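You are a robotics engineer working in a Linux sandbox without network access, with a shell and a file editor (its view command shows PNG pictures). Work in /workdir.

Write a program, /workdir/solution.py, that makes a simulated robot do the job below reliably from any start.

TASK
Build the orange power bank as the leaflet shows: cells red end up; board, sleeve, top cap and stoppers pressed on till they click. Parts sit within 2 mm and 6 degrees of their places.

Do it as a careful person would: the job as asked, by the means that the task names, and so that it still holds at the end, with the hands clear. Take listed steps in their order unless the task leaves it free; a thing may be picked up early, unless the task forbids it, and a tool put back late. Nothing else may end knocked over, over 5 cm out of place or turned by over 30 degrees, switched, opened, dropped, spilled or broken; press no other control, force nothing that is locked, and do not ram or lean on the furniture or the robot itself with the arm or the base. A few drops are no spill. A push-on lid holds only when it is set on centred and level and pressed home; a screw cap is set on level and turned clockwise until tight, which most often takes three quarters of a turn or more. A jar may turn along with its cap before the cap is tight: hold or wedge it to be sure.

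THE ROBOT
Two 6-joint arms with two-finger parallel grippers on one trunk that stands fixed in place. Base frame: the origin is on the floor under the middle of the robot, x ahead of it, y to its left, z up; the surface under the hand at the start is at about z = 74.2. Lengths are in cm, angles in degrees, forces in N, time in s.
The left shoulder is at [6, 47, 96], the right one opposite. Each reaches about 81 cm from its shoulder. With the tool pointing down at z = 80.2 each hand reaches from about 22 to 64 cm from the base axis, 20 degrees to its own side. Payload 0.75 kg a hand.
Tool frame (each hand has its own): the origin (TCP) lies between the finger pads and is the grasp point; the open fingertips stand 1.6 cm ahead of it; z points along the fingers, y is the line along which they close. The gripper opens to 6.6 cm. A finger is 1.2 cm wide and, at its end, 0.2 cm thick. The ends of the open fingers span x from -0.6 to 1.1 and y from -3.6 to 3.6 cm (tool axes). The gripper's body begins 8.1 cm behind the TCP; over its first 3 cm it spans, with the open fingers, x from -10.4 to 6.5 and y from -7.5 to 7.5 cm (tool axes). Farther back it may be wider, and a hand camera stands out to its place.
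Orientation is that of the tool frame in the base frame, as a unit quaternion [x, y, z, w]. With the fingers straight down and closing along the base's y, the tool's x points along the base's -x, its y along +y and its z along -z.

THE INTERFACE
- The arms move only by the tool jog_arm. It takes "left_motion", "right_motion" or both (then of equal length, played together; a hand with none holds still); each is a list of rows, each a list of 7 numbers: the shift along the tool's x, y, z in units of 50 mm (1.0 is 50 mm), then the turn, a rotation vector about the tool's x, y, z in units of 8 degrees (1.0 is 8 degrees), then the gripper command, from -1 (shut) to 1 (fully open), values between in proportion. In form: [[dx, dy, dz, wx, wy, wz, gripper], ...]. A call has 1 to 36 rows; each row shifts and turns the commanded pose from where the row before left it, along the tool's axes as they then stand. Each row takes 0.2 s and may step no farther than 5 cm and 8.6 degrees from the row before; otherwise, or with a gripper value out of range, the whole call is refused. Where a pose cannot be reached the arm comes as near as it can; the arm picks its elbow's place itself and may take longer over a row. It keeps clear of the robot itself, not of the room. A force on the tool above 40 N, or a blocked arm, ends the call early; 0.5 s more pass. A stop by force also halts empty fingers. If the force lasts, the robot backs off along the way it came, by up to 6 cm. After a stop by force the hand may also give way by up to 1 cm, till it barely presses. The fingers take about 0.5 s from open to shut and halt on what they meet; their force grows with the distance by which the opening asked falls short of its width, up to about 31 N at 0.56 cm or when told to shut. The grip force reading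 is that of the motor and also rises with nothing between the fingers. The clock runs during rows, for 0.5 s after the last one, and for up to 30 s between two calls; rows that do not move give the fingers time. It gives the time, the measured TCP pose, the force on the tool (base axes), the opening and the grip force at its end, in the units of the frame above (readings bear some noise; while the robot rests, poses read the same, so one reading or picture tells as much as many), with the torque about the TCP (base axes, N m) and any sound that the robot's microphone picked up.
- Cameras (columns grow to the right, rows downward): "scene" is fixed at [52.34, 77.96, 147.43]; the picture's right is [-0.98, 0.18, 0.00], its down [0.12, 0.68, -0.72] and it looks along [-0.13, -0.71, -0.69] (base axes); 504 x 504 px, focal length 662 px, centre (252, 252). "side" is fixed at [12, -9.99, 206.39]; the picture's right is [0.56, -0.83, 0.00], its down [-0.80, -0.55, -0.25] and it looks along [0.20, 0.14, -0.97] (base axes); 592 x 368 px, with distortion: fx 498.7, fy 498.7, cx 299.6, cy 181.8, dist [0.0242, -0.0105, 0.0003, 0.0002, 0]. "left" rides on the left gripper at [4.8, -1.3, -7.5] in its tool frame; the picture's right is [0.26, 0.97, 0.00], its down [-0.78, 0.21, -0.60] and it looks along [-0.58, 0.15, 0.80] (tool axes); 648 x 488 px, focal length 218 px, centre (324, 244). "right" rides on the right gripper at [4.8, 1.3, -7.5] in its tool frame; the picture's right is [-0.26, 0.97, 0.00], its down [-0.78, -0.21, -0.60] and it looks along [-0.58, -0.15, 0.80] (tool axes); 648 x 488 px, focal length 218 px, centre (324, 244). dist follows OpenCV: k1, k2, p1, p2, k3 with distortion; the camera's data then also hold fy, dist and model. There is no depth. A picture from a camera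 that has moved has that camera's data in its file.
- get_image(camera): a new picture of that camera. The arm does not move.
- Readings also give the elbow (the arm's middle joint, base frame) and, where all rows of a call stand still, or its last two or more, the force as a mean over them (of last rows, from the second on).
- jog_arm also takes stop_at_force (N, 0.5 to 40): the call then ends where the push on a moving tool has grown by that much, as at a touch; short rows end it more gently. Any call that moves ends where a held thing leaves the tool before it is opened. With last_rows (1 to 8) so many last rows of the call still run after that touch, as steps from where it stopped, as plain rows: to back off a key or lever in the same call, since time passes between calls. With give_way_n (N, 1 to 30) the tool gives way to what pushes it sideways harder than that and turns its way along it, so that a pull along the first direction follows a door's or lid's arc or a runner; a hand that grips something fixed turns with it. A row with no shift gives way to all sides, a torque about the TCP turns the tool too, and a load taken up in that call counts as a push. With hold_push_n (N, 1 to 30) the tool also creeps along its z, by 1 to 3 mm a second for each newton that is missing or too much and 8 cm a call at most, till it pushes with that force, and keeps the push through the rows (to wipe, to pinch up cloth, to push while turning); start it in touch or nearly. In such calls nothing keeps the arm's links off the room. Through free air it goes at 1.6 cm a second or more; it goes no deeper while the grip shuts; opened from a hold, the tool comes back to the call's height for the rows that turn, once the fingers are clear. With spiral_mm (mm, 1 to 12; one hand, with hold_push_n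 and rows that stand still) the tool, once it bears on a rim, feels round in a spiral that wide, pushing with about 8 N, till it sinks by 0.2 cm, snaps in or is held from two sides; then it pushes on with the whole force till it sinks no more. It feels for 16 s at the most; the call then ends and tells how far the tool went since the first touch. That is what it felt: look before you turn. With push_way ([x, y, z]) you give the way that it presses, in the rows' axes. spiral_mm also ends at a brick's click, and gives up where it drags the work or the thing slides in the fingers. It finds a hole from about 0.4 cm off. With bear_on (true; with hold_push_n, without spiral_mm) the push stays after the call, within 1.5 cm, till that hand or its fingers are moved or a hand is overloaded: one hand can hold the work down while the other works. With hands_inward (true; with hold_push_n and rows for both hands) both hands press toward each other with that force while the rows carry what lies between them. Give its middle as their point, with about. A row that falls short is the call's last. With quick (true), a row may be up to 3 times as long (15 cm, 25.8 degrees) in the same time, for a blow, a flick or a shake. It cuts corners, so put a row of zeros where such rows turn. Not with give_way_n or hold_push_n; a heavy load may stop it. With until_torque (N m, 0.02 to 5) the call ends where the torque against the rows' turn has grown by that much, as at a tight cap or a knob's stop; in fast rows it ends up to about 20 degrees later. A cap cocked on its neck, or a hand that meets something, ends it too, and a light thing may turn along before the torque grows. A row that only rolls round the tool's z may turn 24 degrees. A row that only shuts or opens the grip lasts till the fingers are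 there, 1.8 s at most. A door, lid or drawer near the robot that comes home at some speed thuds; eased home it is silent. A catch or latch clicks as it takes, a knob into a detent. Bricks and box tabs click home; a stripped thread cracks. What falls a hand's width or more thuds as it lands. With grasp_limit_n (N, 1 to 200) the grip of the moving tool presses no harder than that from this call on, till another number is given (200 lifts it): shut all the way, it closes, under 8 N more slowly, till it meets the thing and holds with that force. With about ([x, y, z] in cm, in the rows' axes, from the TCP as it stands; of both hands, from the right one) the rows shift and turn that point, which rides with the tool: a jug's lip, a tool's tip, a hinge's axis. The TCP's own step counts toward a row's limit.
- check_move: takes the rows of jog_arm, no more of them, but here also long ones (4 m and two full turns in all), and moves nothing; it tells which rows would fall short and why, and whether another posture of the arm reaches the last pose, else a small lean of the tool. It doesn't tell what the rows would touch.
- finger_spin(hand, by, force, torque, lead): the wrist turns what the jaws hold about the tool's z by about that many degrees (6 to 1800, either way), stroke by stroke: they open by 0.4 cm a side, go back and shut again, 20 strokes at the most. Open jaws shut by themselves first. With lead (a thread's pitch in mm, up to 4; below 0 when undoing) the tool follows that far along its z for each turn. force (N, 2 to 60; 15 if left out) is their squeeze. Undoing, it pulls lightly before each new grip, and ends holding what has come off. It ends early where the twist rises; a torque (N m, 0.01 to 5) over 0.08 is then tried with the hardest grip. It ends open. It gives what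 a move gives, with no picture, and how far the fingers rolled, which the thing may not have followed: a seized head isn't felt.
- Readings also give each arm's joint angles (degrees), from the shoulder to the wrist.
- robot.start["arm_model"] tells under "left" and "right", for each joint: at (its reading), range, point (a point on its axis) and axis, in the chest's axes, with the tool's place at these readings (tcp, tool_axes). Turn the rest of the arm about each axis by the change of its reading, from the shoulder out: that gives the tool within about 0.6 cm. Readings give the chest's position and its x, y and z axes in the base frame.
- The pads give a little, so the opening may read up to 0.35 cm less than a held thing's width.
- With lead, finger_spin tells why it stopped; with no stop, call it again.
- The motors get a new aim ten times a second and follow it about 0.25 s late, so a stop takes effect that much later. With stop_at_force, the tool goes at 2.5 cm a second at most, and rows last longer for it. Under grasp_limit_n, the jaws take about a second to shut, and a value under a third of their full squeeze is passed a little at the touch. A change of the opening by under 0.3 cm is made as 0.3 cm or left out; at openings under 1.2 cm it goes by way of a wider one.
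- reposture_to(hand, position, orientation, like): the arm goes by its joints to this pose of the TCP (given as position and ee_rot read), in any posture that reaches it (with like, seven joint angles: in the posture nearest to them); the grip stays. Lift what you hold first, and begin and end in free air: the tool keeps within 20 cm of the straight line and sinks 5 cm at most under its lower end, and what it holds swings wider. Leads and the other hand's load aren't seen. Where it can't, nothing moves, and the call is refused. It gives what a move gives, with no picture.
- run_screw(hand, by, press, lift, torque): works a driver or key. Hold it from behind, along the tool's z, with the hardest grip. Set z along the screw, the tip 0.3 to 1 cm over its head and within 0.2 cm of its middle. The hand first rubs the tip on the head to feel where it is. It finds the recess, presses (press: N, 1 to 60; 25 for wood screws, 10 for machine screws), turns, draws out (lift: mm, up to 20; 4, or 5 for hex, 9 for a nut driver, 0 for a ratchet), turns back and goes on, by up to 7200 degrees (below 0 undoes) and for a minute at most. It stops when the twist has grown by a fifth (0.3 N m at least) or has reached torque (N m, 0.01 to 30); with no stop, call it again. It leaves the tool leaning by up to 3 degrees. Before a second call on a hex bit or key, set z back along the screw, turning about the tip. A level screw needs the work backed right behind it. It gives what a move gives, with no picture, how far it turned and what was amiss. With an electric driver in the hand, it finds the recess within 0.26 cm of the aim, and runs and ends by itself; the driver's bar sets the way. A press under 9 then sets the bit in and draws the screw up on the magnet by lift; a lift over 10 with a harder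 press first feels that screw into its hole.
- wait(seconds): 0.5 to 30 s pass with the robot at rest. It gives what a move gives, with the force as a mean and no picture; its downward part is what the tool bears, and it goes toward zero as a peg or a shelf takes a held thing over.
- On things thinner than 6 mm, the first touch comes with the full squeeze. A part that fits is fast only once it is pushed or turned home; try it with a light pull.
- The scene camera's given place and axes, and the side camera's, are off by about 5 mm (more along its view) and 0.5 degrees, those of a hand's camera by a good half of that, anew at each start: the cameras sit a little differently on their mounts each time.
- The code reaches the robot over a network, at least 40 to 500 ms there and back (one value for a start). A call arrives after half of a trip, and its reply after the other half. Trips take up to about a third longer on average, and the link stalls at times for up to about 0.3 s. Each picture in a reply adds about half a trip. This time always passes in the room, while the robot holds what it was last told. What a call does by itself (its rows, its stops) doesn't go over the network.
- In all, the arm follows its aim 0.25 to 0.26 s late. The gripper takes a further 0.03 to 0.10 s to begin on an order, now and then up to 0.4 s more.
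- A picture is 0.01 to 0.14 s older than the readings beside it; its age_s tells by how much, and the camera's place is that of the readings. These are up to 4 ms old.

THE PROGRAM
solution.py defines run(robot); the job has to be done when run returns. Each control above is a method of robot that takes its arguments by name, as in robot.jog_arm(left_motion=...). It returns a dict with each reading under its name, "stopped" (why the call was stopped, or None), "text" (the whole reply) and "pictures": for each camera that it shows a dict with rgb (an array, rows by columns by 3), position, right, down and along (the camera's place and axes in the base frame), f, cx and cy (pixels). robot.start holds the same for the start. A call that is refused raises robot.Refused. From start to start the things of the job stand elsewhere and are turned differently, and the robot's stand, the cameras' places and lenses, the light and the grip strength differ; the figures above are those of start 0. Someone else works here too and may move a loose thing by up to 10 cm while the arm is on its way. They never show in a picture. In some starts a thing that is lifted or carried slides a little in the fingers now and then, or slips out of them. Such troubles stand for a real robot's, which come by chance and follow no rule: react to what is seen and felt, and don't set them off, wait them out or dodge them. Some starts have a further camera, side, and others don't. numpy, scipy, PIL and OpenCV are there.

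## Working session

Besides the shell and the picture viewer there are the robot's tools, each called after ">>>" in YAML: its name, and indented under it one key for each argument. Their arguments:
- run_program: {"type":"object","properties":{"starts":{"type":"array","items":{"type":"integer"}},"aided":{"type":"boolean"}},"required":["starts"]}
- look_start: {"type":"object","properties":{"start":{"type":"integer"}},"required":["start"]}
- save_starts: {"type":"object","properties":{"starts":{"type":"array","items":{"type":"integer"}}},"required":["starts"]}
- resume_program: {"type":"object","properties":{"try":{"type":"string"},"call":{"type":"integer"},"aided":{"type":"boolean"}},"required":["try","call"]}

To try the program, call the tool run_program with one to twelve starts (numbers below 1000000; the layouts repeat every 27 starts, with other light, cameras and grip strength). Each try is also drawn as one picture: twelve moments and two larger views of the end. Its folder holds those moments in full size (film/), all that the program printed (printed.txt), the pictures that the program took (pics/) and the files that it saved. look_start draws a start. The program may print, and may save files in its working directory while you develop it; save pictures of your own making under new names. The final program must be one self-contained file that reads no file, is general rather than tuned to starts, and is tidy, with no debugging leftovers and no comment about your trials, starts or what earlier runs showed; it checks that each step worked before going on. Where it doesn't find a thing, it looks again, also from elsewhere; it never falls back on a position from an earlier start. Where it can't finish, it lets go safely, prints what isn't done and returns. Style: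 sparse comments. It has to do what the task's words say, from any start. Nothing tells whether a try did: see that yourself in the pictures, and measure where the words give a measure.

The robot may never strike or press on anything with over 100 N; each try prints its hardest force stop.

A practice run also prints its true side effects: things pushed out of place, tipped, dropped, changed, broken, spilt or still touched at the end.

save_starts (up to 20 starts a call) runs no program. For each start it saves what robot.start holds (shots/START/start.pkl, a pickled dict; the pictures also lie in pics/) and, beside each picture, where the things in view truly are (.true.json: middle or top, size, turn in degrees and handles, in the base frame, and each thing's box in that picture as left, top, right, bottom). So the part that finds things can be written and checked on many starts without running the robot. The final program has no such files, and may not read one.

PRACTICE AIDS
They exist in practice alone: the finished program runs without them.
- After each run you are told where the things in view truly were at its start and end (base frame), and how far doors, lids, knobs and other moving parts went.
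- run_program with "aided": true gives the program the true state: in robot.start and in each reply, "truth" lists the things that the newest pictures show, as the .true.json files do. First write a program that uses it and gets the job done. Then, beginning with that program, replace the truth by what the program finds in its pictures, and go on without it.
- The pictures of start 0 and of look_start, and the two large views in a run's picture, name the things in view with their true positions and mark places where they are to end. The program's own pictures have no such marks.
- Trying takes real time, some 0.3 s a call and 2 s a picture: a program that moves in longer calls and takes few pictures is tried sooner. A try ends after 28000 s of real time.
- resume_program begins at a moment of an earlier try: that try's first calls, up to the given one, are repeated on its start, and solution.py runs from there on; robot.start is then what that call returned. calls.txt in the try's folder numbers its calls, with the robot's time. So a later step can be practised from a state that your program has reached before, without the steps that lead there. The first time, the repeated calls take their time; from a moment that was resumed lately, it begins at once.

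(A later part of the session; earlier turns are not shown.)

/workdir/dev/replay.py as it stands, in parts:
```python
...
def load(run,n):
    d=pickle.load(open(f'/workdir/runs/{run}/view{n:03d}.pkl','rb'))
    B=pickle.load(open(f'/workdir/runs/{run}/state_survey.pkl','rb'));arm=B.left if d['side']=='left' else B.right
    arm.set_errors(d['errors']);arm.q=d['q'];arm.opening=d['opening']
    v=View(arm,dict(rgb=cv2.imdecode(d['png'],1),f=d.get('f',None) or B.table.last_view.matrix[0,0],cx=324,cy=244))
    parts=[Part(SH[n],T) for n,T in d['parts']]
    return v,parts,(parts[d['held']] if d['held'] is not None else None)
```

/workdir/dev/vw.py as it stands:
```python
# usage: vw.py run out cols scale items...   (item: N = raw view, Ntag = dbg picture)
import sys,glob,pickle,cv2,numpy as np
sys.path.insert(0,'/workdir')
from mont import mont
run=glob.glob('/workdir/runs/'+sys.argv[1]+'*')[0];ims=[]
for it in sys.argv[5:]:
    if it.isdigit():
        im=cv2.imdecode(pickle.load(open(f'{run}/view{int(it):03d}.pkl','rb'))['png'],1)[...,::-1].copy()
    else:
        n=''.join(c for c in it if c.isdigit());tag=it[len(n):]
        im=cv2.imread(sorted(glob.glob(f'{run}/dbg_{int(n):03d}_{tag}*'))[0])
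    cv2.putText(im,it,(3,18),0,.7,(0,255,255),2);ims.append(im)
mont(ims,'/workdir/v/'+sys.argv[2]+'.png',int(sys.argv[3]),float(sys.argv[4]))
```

```bash
cd /workdir && python dev/vw.py 041_start264 a264 3 0.6 91see 100see 96 97 105 106 && ls runs/041_start264/*.json runs/041_start264/*.txt 2>/dev/null; python - <<'E'
import json,glob
for f in glob.glob('/workdir/shots/21/pics/*scene*.true.json'):
    d=json.load(open(f))
    for t in (d if isinstance(d,list) else d.get('things',d)):
        print(t)
E
```

```text
runs/041_start264/calls.txt
runs/041_start264/lag.txt
runs/041_start264/log.txt
runs/041_start264/printed.txt
{'name': 'cell carrier', 'centre': [47.1, 6.2, 75.4], 'size': [7.4, 5.2, 2.4], 'yaw': -58.0, 'tilt': 0, 'foot_top_z': [74.2, 76.6], 'box': [227, 330, 261, 376]}
{'name': 'lithium cell', 'centre': [43.7, 37.9, 77.4], 'size': [1.8, 1.8, 6.5], 'yaw': 88.0, 'tilt': 0, 'foot_top_z': [74.2, 80.7], 'box': [323, 212, 335, 237]}
{'name': 'lithium cell', 'centre': [47.0, 29.5, 77.4], 'size': [1.8, 1.8, 6.5], 'yaw': -50.0, 'tilt': 0, 'foot_top_z': [74.2, 80.7], 'box': [314, 245, 327, 270]}
{'name': 'lithium cell', 'centre': [46.4, -6.2, 77.4], 'size': [1.8, 1.8, 6.5], 'yaw': -138.0, 'tilt': 0, 'foot_top_z': [74.2, 80.7], 'box': [183, 386, 199, 415]}
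{'name': 'lithium cell', 'centre': [38.0, 30.0, 77.4], 'size': [1.8, 1.8, 6.5], 'yaw': -34.0, 'tilt': 0, 'foot_top_z': [74.2, 80.7], 'box': [277, 222, 288, 250]}
{'name': 'lithium cell', 'centre': [37.1, 21.8, 77.4], 'size': [1.8, 1.8, 6.5], 'yaw': 162.0, 'tilt': 0, 'foot_top_z': [74.2, 80.7], 'box': [248, 245, 258, 274]}
{'name': 'lithium cell', 'centre': [26.7, 34.5, 77.4], 'size': [1.8, 1.8, 6.5], 'yaw': 6.0, 'tilt': 0, 'foot_top_z': [74.2, 80.7], 'box': [246, 186, 255, 214]}
{'name': 'contact frame', 'centre': [37.4, -3.1, 74.8], 'size': [6.9, 4.7, 1.2], 'yaw': 174.0, 'tilt': 0, 'foot_top_z': [74.2, 75.4], 'box': [141, 341, 188, 386]}
{'name': 'charger board', 'centre': [57.4, 4.0, 75.0], 'size': [5.6, 3.0, 1.6], 'yaw': -17.0, 'tilt': 0, 'foot_top_z': [74.2, 75.8], 'box': [269, 382, 305, 419]}
{'name': 'case sleeve', 'centre': [55.8, 34.7, 76.8], 'size': [7.4, 5.2, 8.7], 'yaw': -77.0, 'tilt': 90, 'foot_top_z': [74.2, 79.4], 'box': [344, 238, 404, 296]}
{'name': 'top cap', 'centre': [26.9, 22.2, 74.7], 'size': [7.4, 5.2, 1.0], 'yaw': 91.0, 'tilt': 0, 'foot_top_z': [74.2, 75.2], 'box': [193, 227, 234, 261]}
{'name': 'dust stopper', 'centre': [36.9, 5.1, 74.8], 'size': [1.0, 1.8, 1.2], 'yaw': -152.0, 'tilt': 0, 'foot_top_z': [74.2, 75.4], 'box': [191, 321, 198, 332]}
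{'name': 'dust stopper', 'centre': [58.8, -2.0, 74.7], 'size': [1.0, 1.8, 1.2], 'yaw': 0.0, 'tilt': 92, 'foot_top_z': [74.0, 75.3], 'box': [267, 427, 279, 440]}
{'name': 'upper cover', 'centre': [28.5, -14.0, 74.7], 'size': [4.8, 4.5, 0.6], 'yaw': -90.0, 'tilt': 0, 'foot_top_z': [74.4, 75.0], 'box': [57, 362, 98, 399]}
{'name': 'back shell', 'centre': [45.5, -14.5, 75.1], 'size': [7.2, 15.6, 1.9], 'yaw': -90.0, 'tilt': 0, 'foot_top_z': [74.2, 76.1], 'box': [99, 400, 204, 499]}
{'name': 'flex cable', 'centre': [40.0, -24.0, 74.8], 'size': [1.4, 10.1, 0.6], 'yaw': -90.0, 'tilt': 0, 'foot_top_z': [74.5, 75.1], 'box': [50, 451, 104, 503]}
```

View /workdir/v/a264.png

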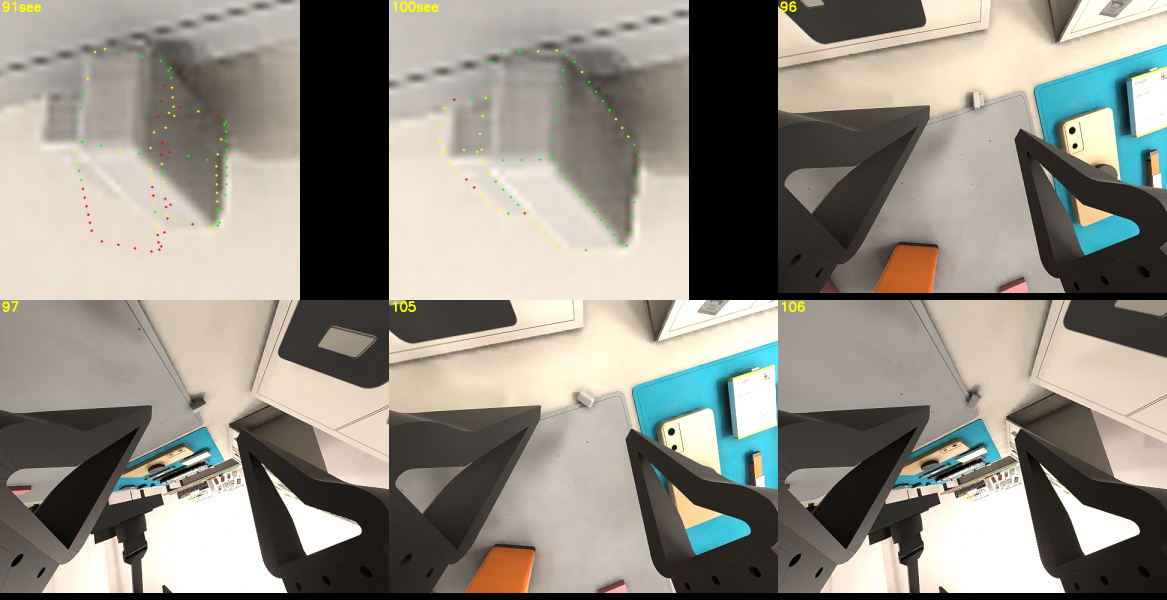

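```bash
cd /workdir && cat dev/q30.py dev/q5.py dev/q9.py; cat src/c_arm.py
```

```text
from q9 import *
import q5,time
def at(run,k):
    B=builder_run(run);H,tb=q5.state(run,k);B.table.parts=tb.parts
    c=tb.of(CARRIER)[0];B.table.stack=c.pose
    for p in tb.parts:
        if norm(pos(p.middle)[:2]-pos(c.pose)[:2])<3.3: p.seat=inv(c.pose)@p.pose
    return B
B=at('040_start210',95);part=B.table.loose(STOPPER)[0];step=STEPS[-1]
print(pos(part.middle),part.pose[:3,:3],B.table.room[-3].pose[:3,3])
solids=B.table.solids(part);P0=part.pose
import g_plan
def dr(pose):
    hands=(B.left,B.right);grasps=grasps_from_above(part,False)[::3];table=B.table
    place = apply(pose, part.shape.middle)[0, :2]
    effort = min(np.min(strain(hand, pose @ grasps.pose) + 2 * grasps.cost, initial=35) for hand in hands)
    far = min(norm(place - B.left.shoulder[:2]), norm(place - B.right.shoulder[:2]) + 3)
    room = clearance(pose[None], [(part.shape.surface, 0)], solids, enough=3.0)[0]
    off_mat = np.maximum(np.abs(place - table.mat) + 1 - MAT_SIZE / 2, 0).sum()
    return effort,max(far - 55, 0),3 * (3 - room),3 * off_mat
print('now',dr(P0))
allsl=list(slides(part));orig=g_plan.slides
out=[]
for s in allsl:
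    x=apply(inv(s[0]),pos(part.middle))[0,0]
    if abs(x)>0.25: continue
    g_plan.slides=lambda p:[s]
    pl=plan_shove((B.left,B.right),part,solids,lambda p:sum(dr(p)))
    if pl.arm: out.append((pl.cost,pl.arm.side,s[1],round(x,2),pos(pl.end)-pos(pl.start),np.round(dr(pl.goal),1),round(gap(P0,pl.goal)[5]/DEG)))
for o in sorted(out,key=lambda o:o[0])[:25]: print(o)
from mk_tables import *
run='028_start122'
SH={s.name:s for s in KIT}
def state(run,k):
    A,V,D=run_views(run,[k]);d=D[0]
    e,mat,grey,room,foams,_=pickle.load(open(f'/workdir/runs/{run}/table.pkl','rb'))
    tb=Table();tb.mat=mat;tb.grey=grey;tb.room=[Solid(*s) for s in room];tb.foams=[Solid(*s) for s in foams];tb.levelled=True
    tb.parts=[Part(SH[n],p) for n,p in d['parts']]
    H=Hand(FakeRobot(start),d['side'],tb);H.set_errors(d['errors']);H.q=d['q'];H.opening=d['opening'];H.grip=d['opening']
    if d['held'] is not None: H.held=tb.parts[d['held']];H.hold=inv(H.pose)@H.held.pose
    H.view=V[0]
    return H,tb
if __name__=='__main__':
  for a,b in ((96,97),(98,99),(100,101),(102,103)):
    H,tb=state(run,a);H2,_=state(run,b)
    ways=[(MAT_Z,1.9)] if H.held else [(MAT_Z+6.5,1.2)]
    for floor,room in ways+[(MAT_Z,1.2)]:
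        path=route(H,H2.pose,H.clouds(),tb.solids(H.held),floor,2.2 if H.held else 4,room)
        if path is not None: break
    P=H.true_pose(path);st=solids_of([p for p in tb.parts if p.shape in (FRAME,BOARD)])
    print(a,b,floor,room,len(path))
    cl=[clearance(P,[c],st,enough=9.) for c in H.clouds()]
    for i in range(len(P)):
        if min(c[i] for c in cl)<5: print('  ',i,pos(P[i]),P[i][:3,2],[round(c[i],1) for c in cl],path[i]/DEG)
from pt2 import *
def builder_run(run):
    B=Builder(FakeRobot(start));tb=B.table
    e,tb.mat,tb.grey,room,foams,parts=pickle.load(open(f'/workdir/runs/{run}/table.pkl','rb'))
    tb.room=[Solid(*s) for s in room];tb.foams=[Solid(*s) for s in foams];tb.parts=[Part(SH[a],b) for a,b in parts];tb.levelled=True
    for p in tb.parts: p.checked=True
    return B
if __name__=='__main__':
  for g in (0,0.1,0.2):
    B=builder_run(sys.argv[1]);tb=B.table
    tb.foams=[s.shrunk(g) for s in tb.foams]
    print([(pos(s.pose).round(1),(2*s.half).round(2)) for s in tb.foams])
    print([round(min(s.distance(apply(p.pose,p.shape.surface)).min() for s in tb.foams),2) for p in tb.parts])
    play(B,str(g))
from b_kin import *  #DEV


# ---------------------------------------------------------------- one arm and its gripper

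ROW_UNITS = np.array([5, 5, 5, 8 * DEG, 8 * DEG, 8 * DEG])
WIDE = 6.6
FRICTION_BAND = np.array([0.14, 0.20, 0.42, 0.12, 0.20, 0.12]) * DEG
STIFFNESS = np.array([280, 280, 230, 110, 110, 60])  # N m per radian


class Arm(Kinematics):
    """Moves one hand to true poses, making up for the friction in its joints."""

    def __init__(self, robot, side):
        super().__init__(robot.start, side)
        self.robot, self.side = robot, side
        self.grip = WIDE
        self.snapped, self.mishaps = False, []
        self.note(robot.start)
        self.way, self.bias = np.eye(6)[1], np.zeros((2, 6))
        self.aim = self.pose

    def anchor(self):
        """Orders the arm to stay where it is. Rows only change the order, which a stop leaves unknown."""
        order = self.q + self.lag(self.q, self.way)
        self.aim = self.fk(order)
        try:
            self.note(self.robot.reposture_to(
                hand=self.side, position=pos(self.aim).tolist(), like=np.insert(order / DEG, 2, 0).tolist(),
                orientation=Rotation.from_matrix(self.aim[:3, :3]).as_quat().tolist()))
        except self.robot.Refused:
            note("   TEXT anchor refused")  #DBG
            self.aim = self.fk(self.q)

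    def note(self, reply):
        side = self.side
        q = np.array(reply[side + "_joint angles"])[JOINTS] * DEG
        read = make_pose(reply[side + "_position"], Rotation.from_quat(reply[side + "_ee_rot"]).as_matrix())
        trust = 1 / np.array([0.02] * 3 + [0.05 * DEG] * 3 + [0.035 * DEG] * 6)
        A = np.vstack([self.jacobian(q), np.eye(6)]) * trust[:, None]
        self.q = q + np.linalg.lstsq(A, np.r_[gap(self.fk(q), read), np.zeros(6)] * trust, rcond=None)[0]
        self.opening = reply[side + "_opening"]
        self.force = np.array(reply[side + "_force"])
        self.listen(reply)
        trace(self, reply)  #DBG

    def listen(self, reply):
        """Notes a part's clicking home, and its coming off again."""
        for line in reply["text"].splitlines():
            for sound in re.findall(r"\b(snap|click|pop)", line) if line.startswith("heard") else []:
                self.snapped = sound != "pop"

    @property
    def pose(self):
        return self.true_pose(self.q)

    def lag(self, q, way):
        """How far the order has to lead each joint when it moves that way."""
        lag = FRICTION_BAND * way + self.bias[1] * (1 + way) / 2 + self.bias[0] * (1 - way) / 2
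        lag[1] += ((way[1] - 1) * abs(self.gravity(q)[1]) * 0.09 - 0.5) * DEG
        return lag

    def send(self, orders, rest=0, **options):
        """Plays joint orders as rows. Tells whether all of them ran."""
        if not np.isfinite(orders).all():
            raise Failed("the way is out of reach")
        rows = []
        for goal in self.fk(orders):
            size = np.abs(gap(self.aim, goal))
            count = int(max(norm(size[:3]) / 4.8, norm(size[3:]) / (8.4 * DEG))) + 1
            for T in blend(self.aim, goal, np.arange(1, count + 1) / count):
                rows.append(np.round(untwist(inv(self.aim) @ T) / ROW_UNITS, 3))
                self.aim = self.aim @ twist(rows[-1] * ROW_UNITS)
        rows = [[*map(float, row), 2 * self.grip / WIDE - 1] for row in rows + [np.zeros(6)] * rest]
        for first in range(0, len(rows), 36):
            reply = self.robot.jog_arm(**{self.side + "_motion": rows[first:first + 36]}, **options)
            self.note(reply)
            if reply["stopped"] or "out of reach" in reply["text"]:
                self.way = np.zeros(6)
                self.anchor()
                return False
        return True

    def follow(self, path, learn=0.3, **options):
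        """Leads the joints along a path of readings; those that are to stay keep their orders."""
        if not np.isfinite(path).all():
            raise Failed("the way is out of reach")
        moving = np.abs(np.array(path) - self.q).max(0) > 0.02 * DEG
        orders, kept, last = [], self.ik(self.aim), self.q
        for q in path:
            self.way = np.clip(self.way + moving * (q - last) / (0.03 * DEG), -1, 1)
            orders.append(np.where(moving, q + self.lag(q, self.way), kept))
            last = q
        if not self.send(np.array(orders), **options):
            return False
        miss = learn * moving * np.clip(last - self.q, -0.4 * DEG, 0.4 * DEG) * [1, 1, 1, 0.5, 0.5, 0.5]
        self.bias = np.clip(self.bias + miss * np.where([self.way < 0, self.way > 0], 1, 0.3), -2.5 * DEG, 2.5 * DEG)
        return True

    def straight(self, A, B, step):
        """Readings along the straight way from one pose to another, with a gentle start."""
        d = gap(A, B)
        count = int(max(norm(d[:3]) / step, norm(d[3:]) / (step * 3 * DEG))) + 1
        t = np.arange(1, count + 1) / count
        return self.readings_for(blend(A, B, np.r_[min(0.2 / count, 0.05), t] if count > 1 else t))

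    def sweep(self, start, end, step):
        """Readings from one posture to another, with a gentle start and end."""
        poses = self.fk(np.linspace(start, end, 9))
        d = gap(poses[:-1], poses[1:])
        count = int(max(norm(d[:, :3]).sum() / step, norm(d[:, 3:]).sum() / (7 * DEG))) + 1
        t = np.cumsum(np.r_[0.4, np.ones(count), 0.4])
        return start + np.outer(t / t[-1], end - start)

    def line(self, goal, step=1.0, **options):
        return self.follow(self.straight(self.pose, goal, step), rest=1, **options)

    def place_of(self, point):
        return apply(self.pose, point)[0]

    def levered(self, q, point, place):
        """Readings that bring a point of the tool to a place with the wrist left as it is."""
        q = q.copy()
        for _ in range(2):
            T, J = self.true_pose(q), self.jacobian(q)
            here = apply(T, point)[0]
            q[:3] += np.linalg.solve(J[:3, :3] + np.cross(J[3:, :3].T, here - pos(T)).T, place - here)
        return q

    def nudge(self, point, place, learn=0.5):
        """A small step by the big joints alone, as the wrist's joints stick and jump."""
        q = self.levered(self.q, point, place)
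        if abs(q[0] - self.q[0]) < 0.06 * DEG:
            q[0] = self.q[0]
        if not self.follow([q], learn, rest=1):
            raise Failed("the hand met something")
        return self.place_of(point) - place

    def poised(self, goal, point, offset):
        """The pose from which a nudge, against the offset, leads to the goal."""
        return self.true_pose(self.levered(self.readings_for(goal), point, apply(goal, point)[0] + offset))

    def press(self, point, floor, most):
        """Pushes straight down at a point of the tool, harder step by step, till it clicks or is at the floor."""
        order, idle = self.ik(self.aim), self.force[2]
        J, start, push = self.jacobian(self.q), self.place_of(point), 0.0
        lever = J[2] + np.cross(J[3:].T, start - pos(self.pose))[:, 2]
        while not self.snapped and self.force[2] - min(idle, 0) < most - 1.5 and push < 2 * most:
            moved = self.place_of(point) - start
            if norm(moved[:2]) > 0.5 or start[2] + moved[2] < floor:
                break
            push += np.clip(most - self.force[2], 2, 6)
            if not self.send(np.array([order - push * lever / 100 / STIFFNESS]), rest=1):
                return
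            note("   push %.0f" % push, self.force, self.place_of(point) - start, "%.2f" % (self.place_of(point)[2] - floor), self.snapped)  #DBG
        self.way *= 0
        self.send(np.array([self.q + self.lag(self.q, self.way)]))

        self.grip = float(np.clip(opening, 0, WIDE))
        self.send(np.zeros((0, 6)), rest=2)
```

```bash
cd /workdir && for d in runs/03[0-9]_start{21,48,102,129,156,183} runs/04*_start{210,237,264}; do [ -f $d/log.txt ] && { echo "--- $d"; awk '/== top cap/{f=1} f' $d/log.txt | grep -E "==|!!|shoved|grip|put |END" | sed -E 's/ bias.*//; s/\s+/ /g' | cut -c1-140 | tail -n +3 | head -24; }; done
```

```text
--- runs/030_start129
!! top cap fumbled
!! top cap the cap cannot be reached
!! top cap the cap cannot be reached
!! top cap the cap cannot be reached
--- runs/036_start156
== stopper 1 4.1 [37.14 5.58 74.25] lean 12 1.8 0.0
 grip [ 0.03 -0.04 0. ] [-0.16 0.08 0.36] 1.6 32.8
!! stopper 2 the stopper cannot be reached
!! stopper 2 the stopper cannot be reached
!! stopper 2 the stopper cannot be reached
!! stopper 2 the stopper cannot be reached
!! stopper 2 the stopper cannot be reached
!! stopper 2 the stopper cannot be reached
!! stopper 2 the stopper cannot be reached
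--- runs/038_start156
== stopper 1 3.7 [37.16 5.57 74.26] lean 6 1.8 0.0
 grip [-0.01 0.06 0.03] [-0.19 -0.07 -0.13] 1.6 32.6
== shove stopper left 22.7 [59.26 -1.23 74.72] [-2.83 -3.37 0. ] lean 42
 shoved [ 0. -0.05 -0.1 ] [ 0.62 0.72 -0.01] [-7. 8.4 2.4] [57.06 -3.95 74.72] 149.7586648929061
== shove stopper right 28.8 [58.74 -2.89 74.6 ] [-0.99 2.73 0. ] lean 30
== shove stopper right 26.6 [58.74 -2.89 74.6 ] [-0.99 2.73 0. ] lean 30
!! stopper 2 the stopper is not where it was
== restage stopper left 16.4 [60.33 2.89 74.52] -> [54.2 38.9 74.2] [0. 0. 1.] lean 48 skew 0
 grip [ 0.11 -0.02 0.17] [0.15 0.3 0.28] 1.6 33.7
 put (array([54.2, 38.9, 74.2]), array([0., 0., 1.]))
== stopper 2 2.4 [54.14 38.8 74.25] lean 0 1.0 0.0
 grip [-0.03 -0. 0.05] [0.1 0.13 0.01] 0.85 32.9
--- runs/040_start210
== stopper 1 5.0 [37.16 5.53 74.2 ] lean 18 1.8 0.0
 grip [ 0.04 0.07 -0.06] [0.05 0.03 0.33] 1.61 33.5
== shove stopper left 27.8 [59.22 -1.3 74.71] [-3.75 -3.15 0. ] lean 48
 shoved [0.19 0.21 0.07] [11. -6.3 -6.6] [57.71 -2.61 74.71] -174.63135730431142
!! stopper 2 no stopper is to be found
!! stopper 2 no stopper is to be found
!! stopper 2 no stopper is to be found
!! stopper 2 no stopper is to be found
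!! stopper 2 no stopper is to be found
!! stopper 2 no stopper is to be found
--- runs/041_start210
== stopper 1 4.8 [37.19 5.54 74.2 ] lean 12 1.8 0.0
 grip [0.07 0.02 0.02] [-0.08 -0.04 0.09] 1.61 33.0
== shove stopper left 28.2 [59.24 -1.26 74.67] [-2.22 -1.86 0. ] lean 48
 shoved [0.46 0.27 0.29] [ 7.5 -4.9 -5.4] [57.62 -1.89 74.67] 134.95150875587044
== restage stopper right 65.2 [57.76 -2.63 74.71] -> [26.12 -0.67 74.7 ] [-1. 0. 0.] lean 30 skew 0
== restage stopper right 64.2 [57.76 -2.63 74.71] -> [26.22 -0.55 74.7 ] [-1. 0. 0.] lean 30 skew 0
 grip [0.03 0. 0.09] [-0.15 0.05 -0.03] 1.61 33.4
 put (array([26.22, -0.55, 74.7 ]), array([-1., 0., 0.]))
== restage stopper left 52.5 [26.38 -0.36 74.73] -> [25.4 3.73 74.7 ] [-1. 0. 0.] lean 6 skew 0
 grip [-0.07 -0.03 0.04] [-0.06 -0.17 -0.12] 1.04 33.5
 put (array([25.12, 4.09, 74.7 ]), array([-1., 0., 0.]))
== restage stopper left 52.8 [24.99 4.18 74.74] -> [33.62 26.33 74.7 ] [-1. 0. 0.] lean 6 skew 0
 grip [-0.09 -0.04 -0.02] [-0.04 0.17 0.14] 1.04 33.2
 put (array([25.1 , 19.25, 74.7 ]), array([-1., 0., 0.]))
== restage stopper left 53.3 [25.13 19.2 74.72] -> [29. 24.27 74.7 ] [-1. 0. 0.] lean 6 skew 0
 grip [ 0.04 -0.06 -0.02] [0.16 0.11 0.15] 1.61 32.5
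 put (array([28.12, 23.59, 74.7 ]), array([-1., 0., 0.]))
== restage stopper left 53.0 [28.15 23.66 74.73] -> [25.4 18.73 74.7 ] [-1. 0. 0.] lean 6 skew 0
 grip [ 0.07 -0.02 0.01] [-0.19 0.22 0.42] 1.61 32.9
 put (array([25.4 , 18.73, 74.7 ]), array([-1., 0., 0.]))
== stopper 2 15.8 [25.43 18.58 74.74] lean 48 1.8 2.0
 grip [ 0.07 -0.05 0. ] [ 0.31 -0.26 -0.26] 1.61 32.9
!! stopper 2 the stopper does not go in
 put (array([53.9 , 38.23, 74.7 ]), array([-1., 0., 0.]))
--- runs/041_start237
== stopper 1 5.1 [37.2 5.51 74.22] lean 18 1.8 0.0
 grip [ 0.03 0.1 -0.09] [0.1 0.03 0.31] 1.63 29.8
== shove stopper left 24.0 [59.46 -0.75 74.73] [-2.83 -3.37 0. ] lean 42
 shoved [0.7 0.61 0.08] [-9.4 10.3 5.9] [56.82 -3.25 74.73] -179.12615300635676
!! stopper 2 the stopper cannot be reached
== shove stopper right 52.5 [59.22 -2.49 74.65] [ 1.45 -2.51 0. ] lean 36
== shove stopper right 32.9 [59.22 -2.49 74.65] [-0.5 2.86 0. ] lean 36
 shoved [ 0.08 -0.38 -0.16] [-10.1 -11.5 3. ] [59.46 -1.06 74.65] 69.26328968371575
== shove stopper left 23.0 [59.68 -1.05 74.69] [-3.37 -2.83 0. ] lean 48
 shoved [0.11 0.15 0.35] [10.4 -7.3 -5.5] [56.96 -2.4 74.69] 105.38662188402266
== shove stopper right 26.8 [58.93 -3.06 74.67] [ 0.5 -2.86 0. ] lean 42
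 shoved [ 0.12 -0.14 -0.18] [10. 12. -6.1] [58.71 -4.53 74.67] 50.51246003018877
== shove stopper right 31.5 [60.09 -4.87 74.38] [ 0.5 -2.86 0. ] lean 42
 shoved [-0.08 0.13 -0.01] [ 9.2 10.1 -5.7] [59.79 -6.05 74.38] 70.19116507917703
== restage stopper right 15.5 [60.28 -6.05 73.99] -> [25.7 -1.9 74.2] [0. 0. 1.] lean 30 skew 0
 grip [-0.02 0.07 0.06] [-0.4 0.14 -0.07] 1.04 30.7
 put (array([25.7, -1.9, 74.2]), array([0., 0., 1.]))
== restage stopper left 51.8 [25.7 -1.54 74.74] -> [33.2 26. 74.7] [-1. 0. 0.] lean 6 skew 0
 grip [0.07 0.03 0.04] [0.35 0.14 0.39] 1.63 29.9
 put (array([33.2, 26. , 74.7]), array([-1., 0., 0.]))
== stopper 2 17.6 [33.26 25.72 74.74] lean 42 1.8 2.0
 grip [0.06 0.15 0.04] [ 0.17 -0.05 0.03] 1.63 30.4
!! stopper 2 the stopper does not go in
 put (array([31.42, 24.61, 74.67]), array([-0.94, 0. , 0.34]))
--- runs/041_start264
== stopper 1 3.7 [37.14 5.58 74.22] lean 6 1.8 0.0
 grip [ 0.05 -0.03 -0.03] [-0.13 0.04 0.19] 1.61 32.6
== shove stopper left 19.1 [59.35 -0.71 74.73] [-4.44 -5.29 0. ] lean 42
!! stopper 2 the stopper is not where it was
== shove stopper left 23.0 [59.21 -1.24 74.68] [-2.83 -3.37 0. ] lean 42
 shoved [0.79 0.56 0.32] [-9.1 10.9 5.9] [56.9 -3.87 74.68] 167.89715058122235
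!! stopper 2 no stopper is to be found
!! stopper 2 no stopper is to be found
!! stopper 2 the stopper cannot be reached
!! stopper 2 no stopper is to be found
!! stopper 2 the stopper cannot be reached
```

```bash
cd /workdir && for d in runs/03[3-9]_* runs/04*; do [ -f $d/log.txt ] && grep -qE "(restage|shove) stopper|== stopper . .*lean (3[06]|4[28]|54)" $d/log.txt && { echo "--- $d"; grep -E "== (restage|shove) stopper|== stopper|!! stopper|  put |#### done 1[23]" $d/log.txt | awk '/stopper/{f=1} f' | sed -E 's/ bias.*//; s/array//g; s/\s+/ /g' | cut -c1-110 | awk '{ if ($0==p) next; p=$0; print}' | head -30; }; done 2>&1 | grep -vE "^--- runs/04[01]_start(210|237|264)" | head -150
```

```text
--- runs/033_start147
== stopper 1 3.7 [44.96 2.07 74.15] lean 6 1.8 0.0
#### done 12 call 510 t 837.1
== stopper 2 17.0 [38.44 -4.39 74.47] lean 54 1.8 2.0
 put (([44.58, 15.21, 74.7 ]), ([-1., 0., 0.]))
== stopper 2 13.8 [44.71 14.97 74.7 ] lean 42 1.8 2.0
 put (([44.58, 15.21, 74.7 ]), ([-1., 0., 0.]))
== stopper 2 13.7 [44.71 15.35 74.72] lean 42 1.8 2.0
 put (([44.54, 15.2 , 74.67]), ([-0.94, 0. , 0.34]))
 put (([44. , 15.05, 74.2 ]), ([0., 0., 1.]))
== stopper 2 2.4 [44.8 15.57 74.2 ] lean 0 1.0 0.0
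 put (([30.5 , 12.05, 74.2 ]), ([0., 0., 1.]))
== stopper 2 2.4 [30.49 12.25 74.2 ] lean 0 1.8 0.0
 put (([30.5 , 12.05, 74.2 ]), ([0., 0., 1.]))
== stopper 2 2.4 [29.93 12.19 74.2 ] lean 0 1.8 0.0
 put (([30.5 , 12.05, 74.2 ]), ([0., 0., 1.]))
== stopper 2 2.3 [30.31 12.32 74.2 ] lean 0 1.8 0.0
 put False
 put (([30.5 , 9.05, 75.2 ]), ([0., 0., 1.]))
== stopper 2 2.3 [30.93 8.39 74.19] lean 0 1.8 0.0
--- runs/036_start160
== stopper 1 3.6 [25.15 34.5 74.24] lean 12 1.0 0.0
#### done 12 call 453 t 716.1
== restage stopper right 20.9 [27.56 1.18 74.18] -> [39.8 1.4 74.2] [0. 0. 1.] lean 24 skew 0
== restage stopper right 21.2 [27.56 1.18 74.18] -> [39.8 1.4 74.2] [0. 0. 1.] lean 24 skew 0
 put (([39.8, 1.4, 74.2]), ([0., 0., 1.]))
== stopper 2 3.2 [39.59 1.2 74.18] lean 0 1.8 0.0
#### done 13 call 539 t 878.3
--- runs/036_start163
== stopper 1 4.6 [52.97 5.73 74.19] lean 12 1.0 0.0
#### done 12 call 411 t 866.3
== restage stopper left 18.6 [37.12 33.2 74.2 ] -> [38.45 10.85 74.2 ] [0. 0. 1.] lean 6 skew 30
== restage stopper left 35.1 [37.13 33.18 74.22] -> [38.45 10.85 74.2 ] [0. 0. 1.] lean 12 skew 30
 put (([38.45, 10.85, 74.2 ]), ([0., 0., 1.]))
== stopper 2 2.3 [38.36 10.65 74.18] lean 0 1.0 0.0
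#### done 13 call 527 t 1178.4
--- runs/036_start166
== stopper 1 3.5 [44.41 2.07 74.23] lean 6 1.8 0.0
#### done 12 call 469 t 759.5
== stopper 2 12.2 [59.95 9.19 74.12] lean 42 1.0 2.0
#### done 13 call 524 t 837.7
--- runs/038_start156
== stopper 1 3.7 [37.16 5.57 74.26] lean 6 1.8 0.0
#### done 12 call 422 t 818.5
== shove stopper left 22.7 [59.26 -1.23 74.72] [-2.83 -3.37 0. ] lean 42
== shove stopper right 28.8 [58.74 -2.89 74.6 ] [-0.99 2.73 0. ] lean 30
== shove stopper right 26.6 [58.74 -2.89 74.6 ] [-0.99 2.73 0. ] lean 30
== restage stopper left 16.4 [60.33 2.89 74.52] -> [54.2 38.9 74.2] [0. 0. 1.] lean 48 skew 0
 put (([54.2, 38.9, 74.2]), ([0., 0., 1.]))
== stopper 2 2.4 [54.14 38.8 74.25] lean 0 1.0 0.0
#### done 13 call 561 t 1228.1
--- runs/038_start163
== stopper 1 4.4 [53.02 5.68 74.16] lean 12 1.0 0.0
#### done 12 call 437 t 990.4
== restage stopper left 19.8 [37.13 33.21 74.21] -> [41.45 11. 74.2 ] [0. 0. 1.] lean 0 skew 30
 put (([41.45, 11. , 74.2 ]), ([0., 0., 1.]))
== stopper 2 15.9 [36.5 45.1 74.6] lean 54 1.8 2.0
#### done 13 call 536 t 1261.8
--- runs/038_start169
== stopper 1 3.2 [46.8 5.96 74.23] lean 6 1.0 0.0
#### done 12 call 380 t 707.9
== restage stopper left 41.8 [58.76 5.94 74.54] -> [40.7 14.07 74.7 ] [-1. 0. 0.] lean 30 skew -10
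 put (([40.82, 13.97, 74.7 ]), ([-1., 0., 0.]))
== stopper 2 14.5 [40.89 13.85 74.76] lean 48 1.8 2.0
#### done 13 call 460 t 868.1
--- runs/038_start170
== stopper 1 4.4 [29.66 24.23 74.18] lean 6 1.0 0.0
#### done 12 call 462 t 933.8
== stopper 2 9.0 [58.43 5.51 74.18] lean 30 1.0 0.0
#### done 13 call 508 t 1017.1
--- runs/040_start190
== stopper 1 4.4 [53.04 5.72 74.2 ] lean 12 1.0 0.0
#### done 12 call 509 t 839.1
== restage stopper left 20.9 [37.17 33.18 74.25] -> [38.45 9.65 74.2 ] [0. 0. 1.] lean 0 skew 30
 put (([38.45, 9.65, 74.2 ]), ([0., 0., 1.]))
== stopper 2 2.3 [38.39 9.83 74.18] lean 0 1.8 0.0
#### done 13 call 578 t 964.8
--- runs/040_start193
== stopper 1 3.4 [44.3 2.13 74.24] lean 6 1.8 0.0
#### done 12 call 445 t 759.7
== restage stopper left 9.2 [59.81 9.25 74.21] -> [44.3 17.45 74.2 ] [0. 0. 1.] lean 27 skew 0
 put (([44.3 , 17.45, 74.2 ]), ([0., 0., 1.]))
== stopper 2 2.3 [44.4 17.23 74.27] lean 0 1.8 0.0
#### done 13 call 497 t 847.6
--- runs/040_start196
== stopper 1 3.2 [46.83 6.01 74.21] lean 6 1.0 0.0
#### done 12 call 407 t 764.8
== restage stopper left 42.7 [58.74 5.95 74.53] -> [53.89 38.47 74.7 ] [-1. 0. 0.] lean 30 skew -10
 put (([53.89, 38.47, 74.7 ]), ([-1., 0., 0.]))
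== restage stopper left 11.2 [54.04 38.39 74.78] -> [54.05 39.05 74.2 ] [0. 0. 1.] lean 38 skew 0
 put (([54.05, 39.05, 74.2 ]), ([0., 0., 1.]))
== stopper 2 2.4 [53.84 39.09 74.27] lean 0 1.0 0.0
#### done 13 call 497 t 940.2
--- runs/040_start197
== stopper 1 4.4 [29.7 24.22 74.17] lean 6 1.0 0.0
#### done 12 call 446 t 751.4
== stopper 2 8.9 [58.48 5.49 74.21] lean 30 1.0 0.0
#### done 13 call 508 t 841.4
== stopper 1 5.0 [37.16 5.53 74.2 ] lean 18 1.8 0.0
#### done 12 call 452 t 714.9
== shove stopper left 27.8 [59.22 -1.3 74.71] [-3.75 -3.15 0. ] lean 48
--- runs/041_start195
== stopper 1 4.2 [57.05 14.16 74.18] lean 6 1.0 0.0
#### done 12 call 484 t 804.8
== restage stopper left 15.5 [28.42 2.33 74.2 ] -> [37.4 24.05 74.2 ] [0. 0. 1.] lean 18 skew 20
 put (([37.4 , 24.05, 74.2 ]), ([0., 0., 1.]))
== stopper 2 2.4 [37.42 23.98 74.2 ] lean 0 1.8 0.0
#### done 13 call 558 t 923.8
--- runs/041_start196
== stopper 1 3.2 [46.84 6.04 74.24] lean 6 1.0 0.0
#### done 12 call 407 t 772.7
== restage stopper left 42.3 [58.74 5.99 74.55] -> [39.5 12.2 74.7] [-1. 0. 0.] lean 30 skew -10
 put (([39.5, 12.2, 74.7]), ([-1., 0., 0.]))
== stopper 2 14.1 [39.74 12.06 74.77] lean 42 1.8 2.0
#### done 13 call 500 t 953.2
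--- runs/041_start206
== stopper 1 2.8 [57.82 23.6 74.33] lean 0 1.0 0.0
#### done 12 call 448 t 770.7
== restage stopper left 37.1 [59.78 9.66 74.67] -> [43.71 16.98 74.7 ] [-1. 0. 0.] lean 24 skew 0
 put (([43.71, 16.98, 74.7 ]), ([-1., 0., 0.]))
== stopper 2 15.1 [43.48 17.01 74.78] lean 48 1.8 2.0
 put (([43.7 , 16.94, 74.67]), ([-0.94, 0. , 0.34]))
== stopper 2 15.2 [43.57 16.85 74.78] lean 48 1.8 2.0
#### done 13 call 738 t 1300.4
== stopper 1 4.8 [37.19 5.54 74.2 ] lean 12 1.8 0.0
#### done 12 call 408 t 652.5
== shove stopper left 28.2 [59.24 -1.26 74.67] [-2.22 -1.86 0. ] lean 48
== restage stopper right 65.2 [57.76 -2.63 74.71] -> [26.12 -0.67 74.7 ] [-1. 0. 0.] lean 30 skew 0
== restage stopper right 64.2 [57.76 -2.63 74.71] -> [26.22 -0.55 74.7 ] [-1. 0. 0.] lean 30 skew 0
 put (([26.22, -0.55, 74.7 ]), ([-1., 0., 0.]))
== restage stopper left 52.5 [26.38 -0.36 74.73] -> [25.4 3.73 74.7 ] [-1. 0. 0.] lean 6 skew 0
 put (([25.12, 4.09, 74.7 ]), ([-1., 0., 0.]))
== restage stopper left 52.8 [24.99 4.18 74.74] -> [33.62 26.33 74.7 ] [-1. 0. 0.] lean 6 skew 0
 put (([25.1 , 19.25, 74.7 ]), ([-1., 0., 0.]))
== restage stopper left 53.3 [25.13 19.2 74.72] -> [29. 24.27 74.7 ] [-1. 0. 0.] lean 6 skew 0
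 put (([28.12, 23.59, 74.7 ]), ([-1., 0., 0.]))
== restage stopper left 53.0 [28.15 23.66 74.73] -> [25.4 18.73 74.7 ] [-1. 0. 0.] lean 6 skew 0
 put (([25.4 , 18.73, 74.7 ]), ([-1., 0., 0.]))
== stopper 2 15.8 [25.43 18.58 74.74] lean 48 1.8 2.0
 put (([53.9 , 38.23, 74.7 ]), ([-1., 0., 0.]))
== stopper 2 16.0 [53.83 38.23 74.74] lean 48 1.8 2.0
 put (([25.4 , 18.73, 74.7 ]), ([-1., 0., 0.]))
== stopper 2 15.4 [25.46 18.65 74.74] lean 48 1.8 2.0
#### done 13 call 913 t 1698.0
--- runs/041_start215
== stopper 1 2.4 [55.42 31.76 74.19] lean 0 1.8 0.0
#### done 12 call 564 t 1113.7
== restage stopper left 56.2 [57.71 6.18 74.7 ] -> [43.7 15.95 74.7 ] [-1. 0. 0.] lean 24 skew 0
 put (([39.96, 13.53, 74.7 ]), ([-1., 0., 0.]))
== restage stopper left 51.6 [39.89 13.49 74.73] -> [35.9 29.45 74.7 ] [-1. 0. 0.] lean 6 skew 0
```

```bash
cd /workdir && W=120 ./lg 041_start206 "== stopper 2 15.1" 110 | grep -vE "^ +hint" | sed -E 's/\s+/ /g'
```

```text
== stopper 2 15.1 [43.48 17.01 74.78] lean 48 1.8 2.0
 see stopper #119 [-0.03 0.05 -0. ] [ 0.2 -0. 0.8] 0.78 64
 grip [0.06 0.11 0.02] [0.01 0.01 0.33] 1.61 33.2
 held stopper #120 [ 0.02 0.09 -0.01] [ 1.7 -0.5 -0.1] 0.99 23
 stack stack #120 [-0.02 -0.06 0.01] [ 0. 0. -0.3] 0.77 95
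 above [ 0.06 -0.03 -0. ]
 enter [-0.01 -0.36 0.62] [-3.8 7.2 8.5]
 held stopper #121 [-0.01 -0.03 -0.04] [-2.1 0.5 -0.2] 0.99 24
 stack stack #121 [-0.01 -0.03 0.01] [ 0. -0. 0.4] 0.76 107
 above [ 0.02 -0.06 0.03]
 enter [ 0.04 -0.24 0.62] [-3.6 7.5 8.3]
 rise 0.10
 held stopper #122 [0.01 0.04 0.06] [ 2. -0.5 0.2] 0.99 24
 stack stack #122 [ 0.02 -0.04 0.01] [ 0. 0. -0.] 0.77 97
 above [-0.03 -0.04 0.02]
 enter [ 0.04 -0.15 0.45] [-4.5 6.9 9.1]
 held stopper #123 [0. 0.01 0.03] [ 0. -0.1 -0. ] 0.99 25
 stack stack #123 [-0.07 -0.05 0.01] [0. 0. 1.2] 0.77 97
 above [-0.05 -0.02 0.14]
 enter [ 0.09 -0.09 0.52] [-4.7 7.2 8.4]
 held stopper #124 [-0. -0.01 -0.03] [ 0.2 -0. 0.1] 0.99 25
 stack stack #124 [ 0. -0.03 0.02] [0. 0. 0.2] 0.77 99
 above [ 0.01 -0.02 0.03]
 enter [ 0.01 -0.2 0.56] [-4.7 6.4 8.6]
 held stopper #125 [0.01 0.04 0.04] [ 2.2 -0.5 0. ] 0.76 32
 stack stack #125 [ 0.02 -0.05 0.01] [ 0. 0. -0.] 0.76 99
 above [-0.03 0.04 -0.04]
 enter [ 0.04 -0.18 0.58] [-5. 6.3 9.2]
 held stopper #126 [-0.01 -0.06 -0.05] [-3.4 0.7 -0.1] 0.99 25
 stack stack #126 [-0.05 -0.03 0. ] [-0. -0. 0.4] 0.72 98
 above [ 0.05 -0.05 0.02]
 enter [ 0.04 -0.2 0.52] [-4.6 7. 7.2]
 held stopper #127 [0.01 0.02 0.03] [ 1.2 -0.3 -0.1] 0.99 25
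 stack stack #127 [ 0.03 -0.02 0.01] [ 0. 0. -0.1] 0.77 95
 above [-0.04 -0.05 0.02]
 enter [ 0.01 -0.12 0.45] [-4.6 4.6 4.9]
 held stopper #128 [-0. -0. -0.06] [ 1.2 -0.2 0.2] 0.99 24
 stack stack #128 [ 0.03 -0.01 0.02] [ 0. 0. -0.1] 0.77 100
 above [-0.06 -0.04 0. ]
 enter [-0.05 -0.27 0.53] [-5.7 6.2 8. ]
!! stopper 2 the stopper does not go in
 at call 603
 held stopper #129 [-0.01 -0.03 0.01] [-3.1 0.7 -0. ] 0.86 24
 put (array([43.7 , 16.94, 74.67]), array([-0.94, 0. , 0.34]))
 held stopper #134 [0. 0.02 0.02] [-0.5 0.2 -0. ] 0.86 24
 see stopper #135 [-0.03 0.05 -0.01] [0.2 0.1 0.5] 0.76 68
== stopper 2 15.2 [43.57 16.85 74.78] lean 48 1.8 2.0
 see stopper #140 [-0.01 0.03 0.01] [ 0.3 -0.1 -0.4] 0.80 64
 grip [-0.02 0.09 -0.01] [-0.02 0.26 0.1 ] 1.61 32.4
 held stopper #141 [0.01 0.05 0.04] [ 2. -0.5 0. ] 0.99 23
 stack stack #141 [-0.07 -0. 0.01] [0. 0. 1.1] 0.79 93
 above [-0.03 0.01 -0.08]
 enter [ 0.03 -0.22 0.53] [-5.2 6.9 7.8]
 held stopper #142 [-0.01 -0.03 -0.03] [-1.6 0.3 -0.2] 0.98 25
 stack stack #142 [ 0.04 -0.08 0.01] [-0. -0. 0.4] 0.74 110
 above [-0.02 0.03 -0.06]
 enter [-0.06 -0.34 0.68] [-6. 6.9 9.5]
 rise 0.16
 held stopper #143 [0. 0.03 0.04] [ 1.4 -0.3 -0.1] 0.99 24
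 stack stack #143 [-0.12 -0.09 0.01] [0. 0. 1.7] 0.77 94
 above [ 0.08 -0. -0.01]
 enter [ 0.06 -0.2 0.45] [-4. 5.8 7.8]
 held stopper #144 [-0. -0.02 -0.06] [ 0. -0. -0.] 0.98 24
 stack stack #144 [ 0. -0.01 0.02] [0. 0. 0.5] 0.78 99
 above [ 0.06 -0.06 0. ]
 enter [ 0.03 -0.18 0.31] [-5.1 7.5 7.2]
 lower [0.21 0.09 0.32] [-2.5 4.1 10.5]
 held stopper #145 [0.01 0.04 0.07] [-0.8 0.1 0. ] 0.99 24
 seen [ 0.06 -0.19 0.55 -1.16 0.22 0.12]
 held stopper #146 [-0.01 -0.04 -0.05] [-1.1 0.2 0.1] 0.99 25
 stack stack #146 [-0.03 -0.08 0. ] [-0. -0. 0.3] 0.78 99
 above [0.01 0.01 0.07]
 enter [ 0.01 -0.14 0.45] [-3.8 7.2 9.1]
 held stopper #147 [-0. -0.01 -0.03] [-0.2 0.1 0.1] 0.98 25
 stack stack #147 [-0.01 -0.04 0.01] [-0. -0. 0.2] 0.81 102
 above [-0.01 -0.05 -0. ]
 enter [-0.01 -0.28 0.46] [-3.6 5.9 6.2]
 held stopper #148 [-0. -0.01 -0.03] [0.1 0. 0.1] 1.00 23
 stack stack #148 [-0.01 0. 0.01] [-0. -0. 0.] 0.81 99
 above [-0.02 -0.05 0.03]
 enter [-0.03 -0.16 0.26] [-5. 5.9 7.5]
 lower [0.35 0.15 0.29] [-3.1 3.5 8.3]
 held stopper #149 [0.01 0.05 0.08] [ 0.4 -0.1 0. ] 0.98 24
 seen [ 0.1 -0.32 0.53 -0.09 0.07 0.08]
 push 6 [-0.2 2.2 13.2] [ 0.02 -0.01 -0.01] 0.66 False
 push 12 [ 0.2 3.2 19.4] [ 0.03 0.01 -0.03] 0.65 False
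 push 18 [-0.6 3.8 27.8] [ 0.09 0.07 -0.05] 0.62 False
 stack stack #150 [ 0.08 -0.19 0.01] [ 0. -0. 0.3] 0.67 120
 placed stopper #152 [-0. 0.05 0.23] [ 0.7 -1.2 -2.2] 0.82 168
 TEXT heard: snap
 push 6 [-2.1 2.6 14.7] [ 0.01 0.04 -0.1 ] 0.48 True
 pushed 0.18 [-0.3 -0.8 1.5] True
 stack stack #153 [ 0.03 0.04 -0. ] [0. 0. 0.7] 0.82 122
 placed stopper #153 [ 0.01 -0.07 0. ] [ 0. -0. -2.2] 0.65 55
#### done 13 call 738 t 1300.4
```

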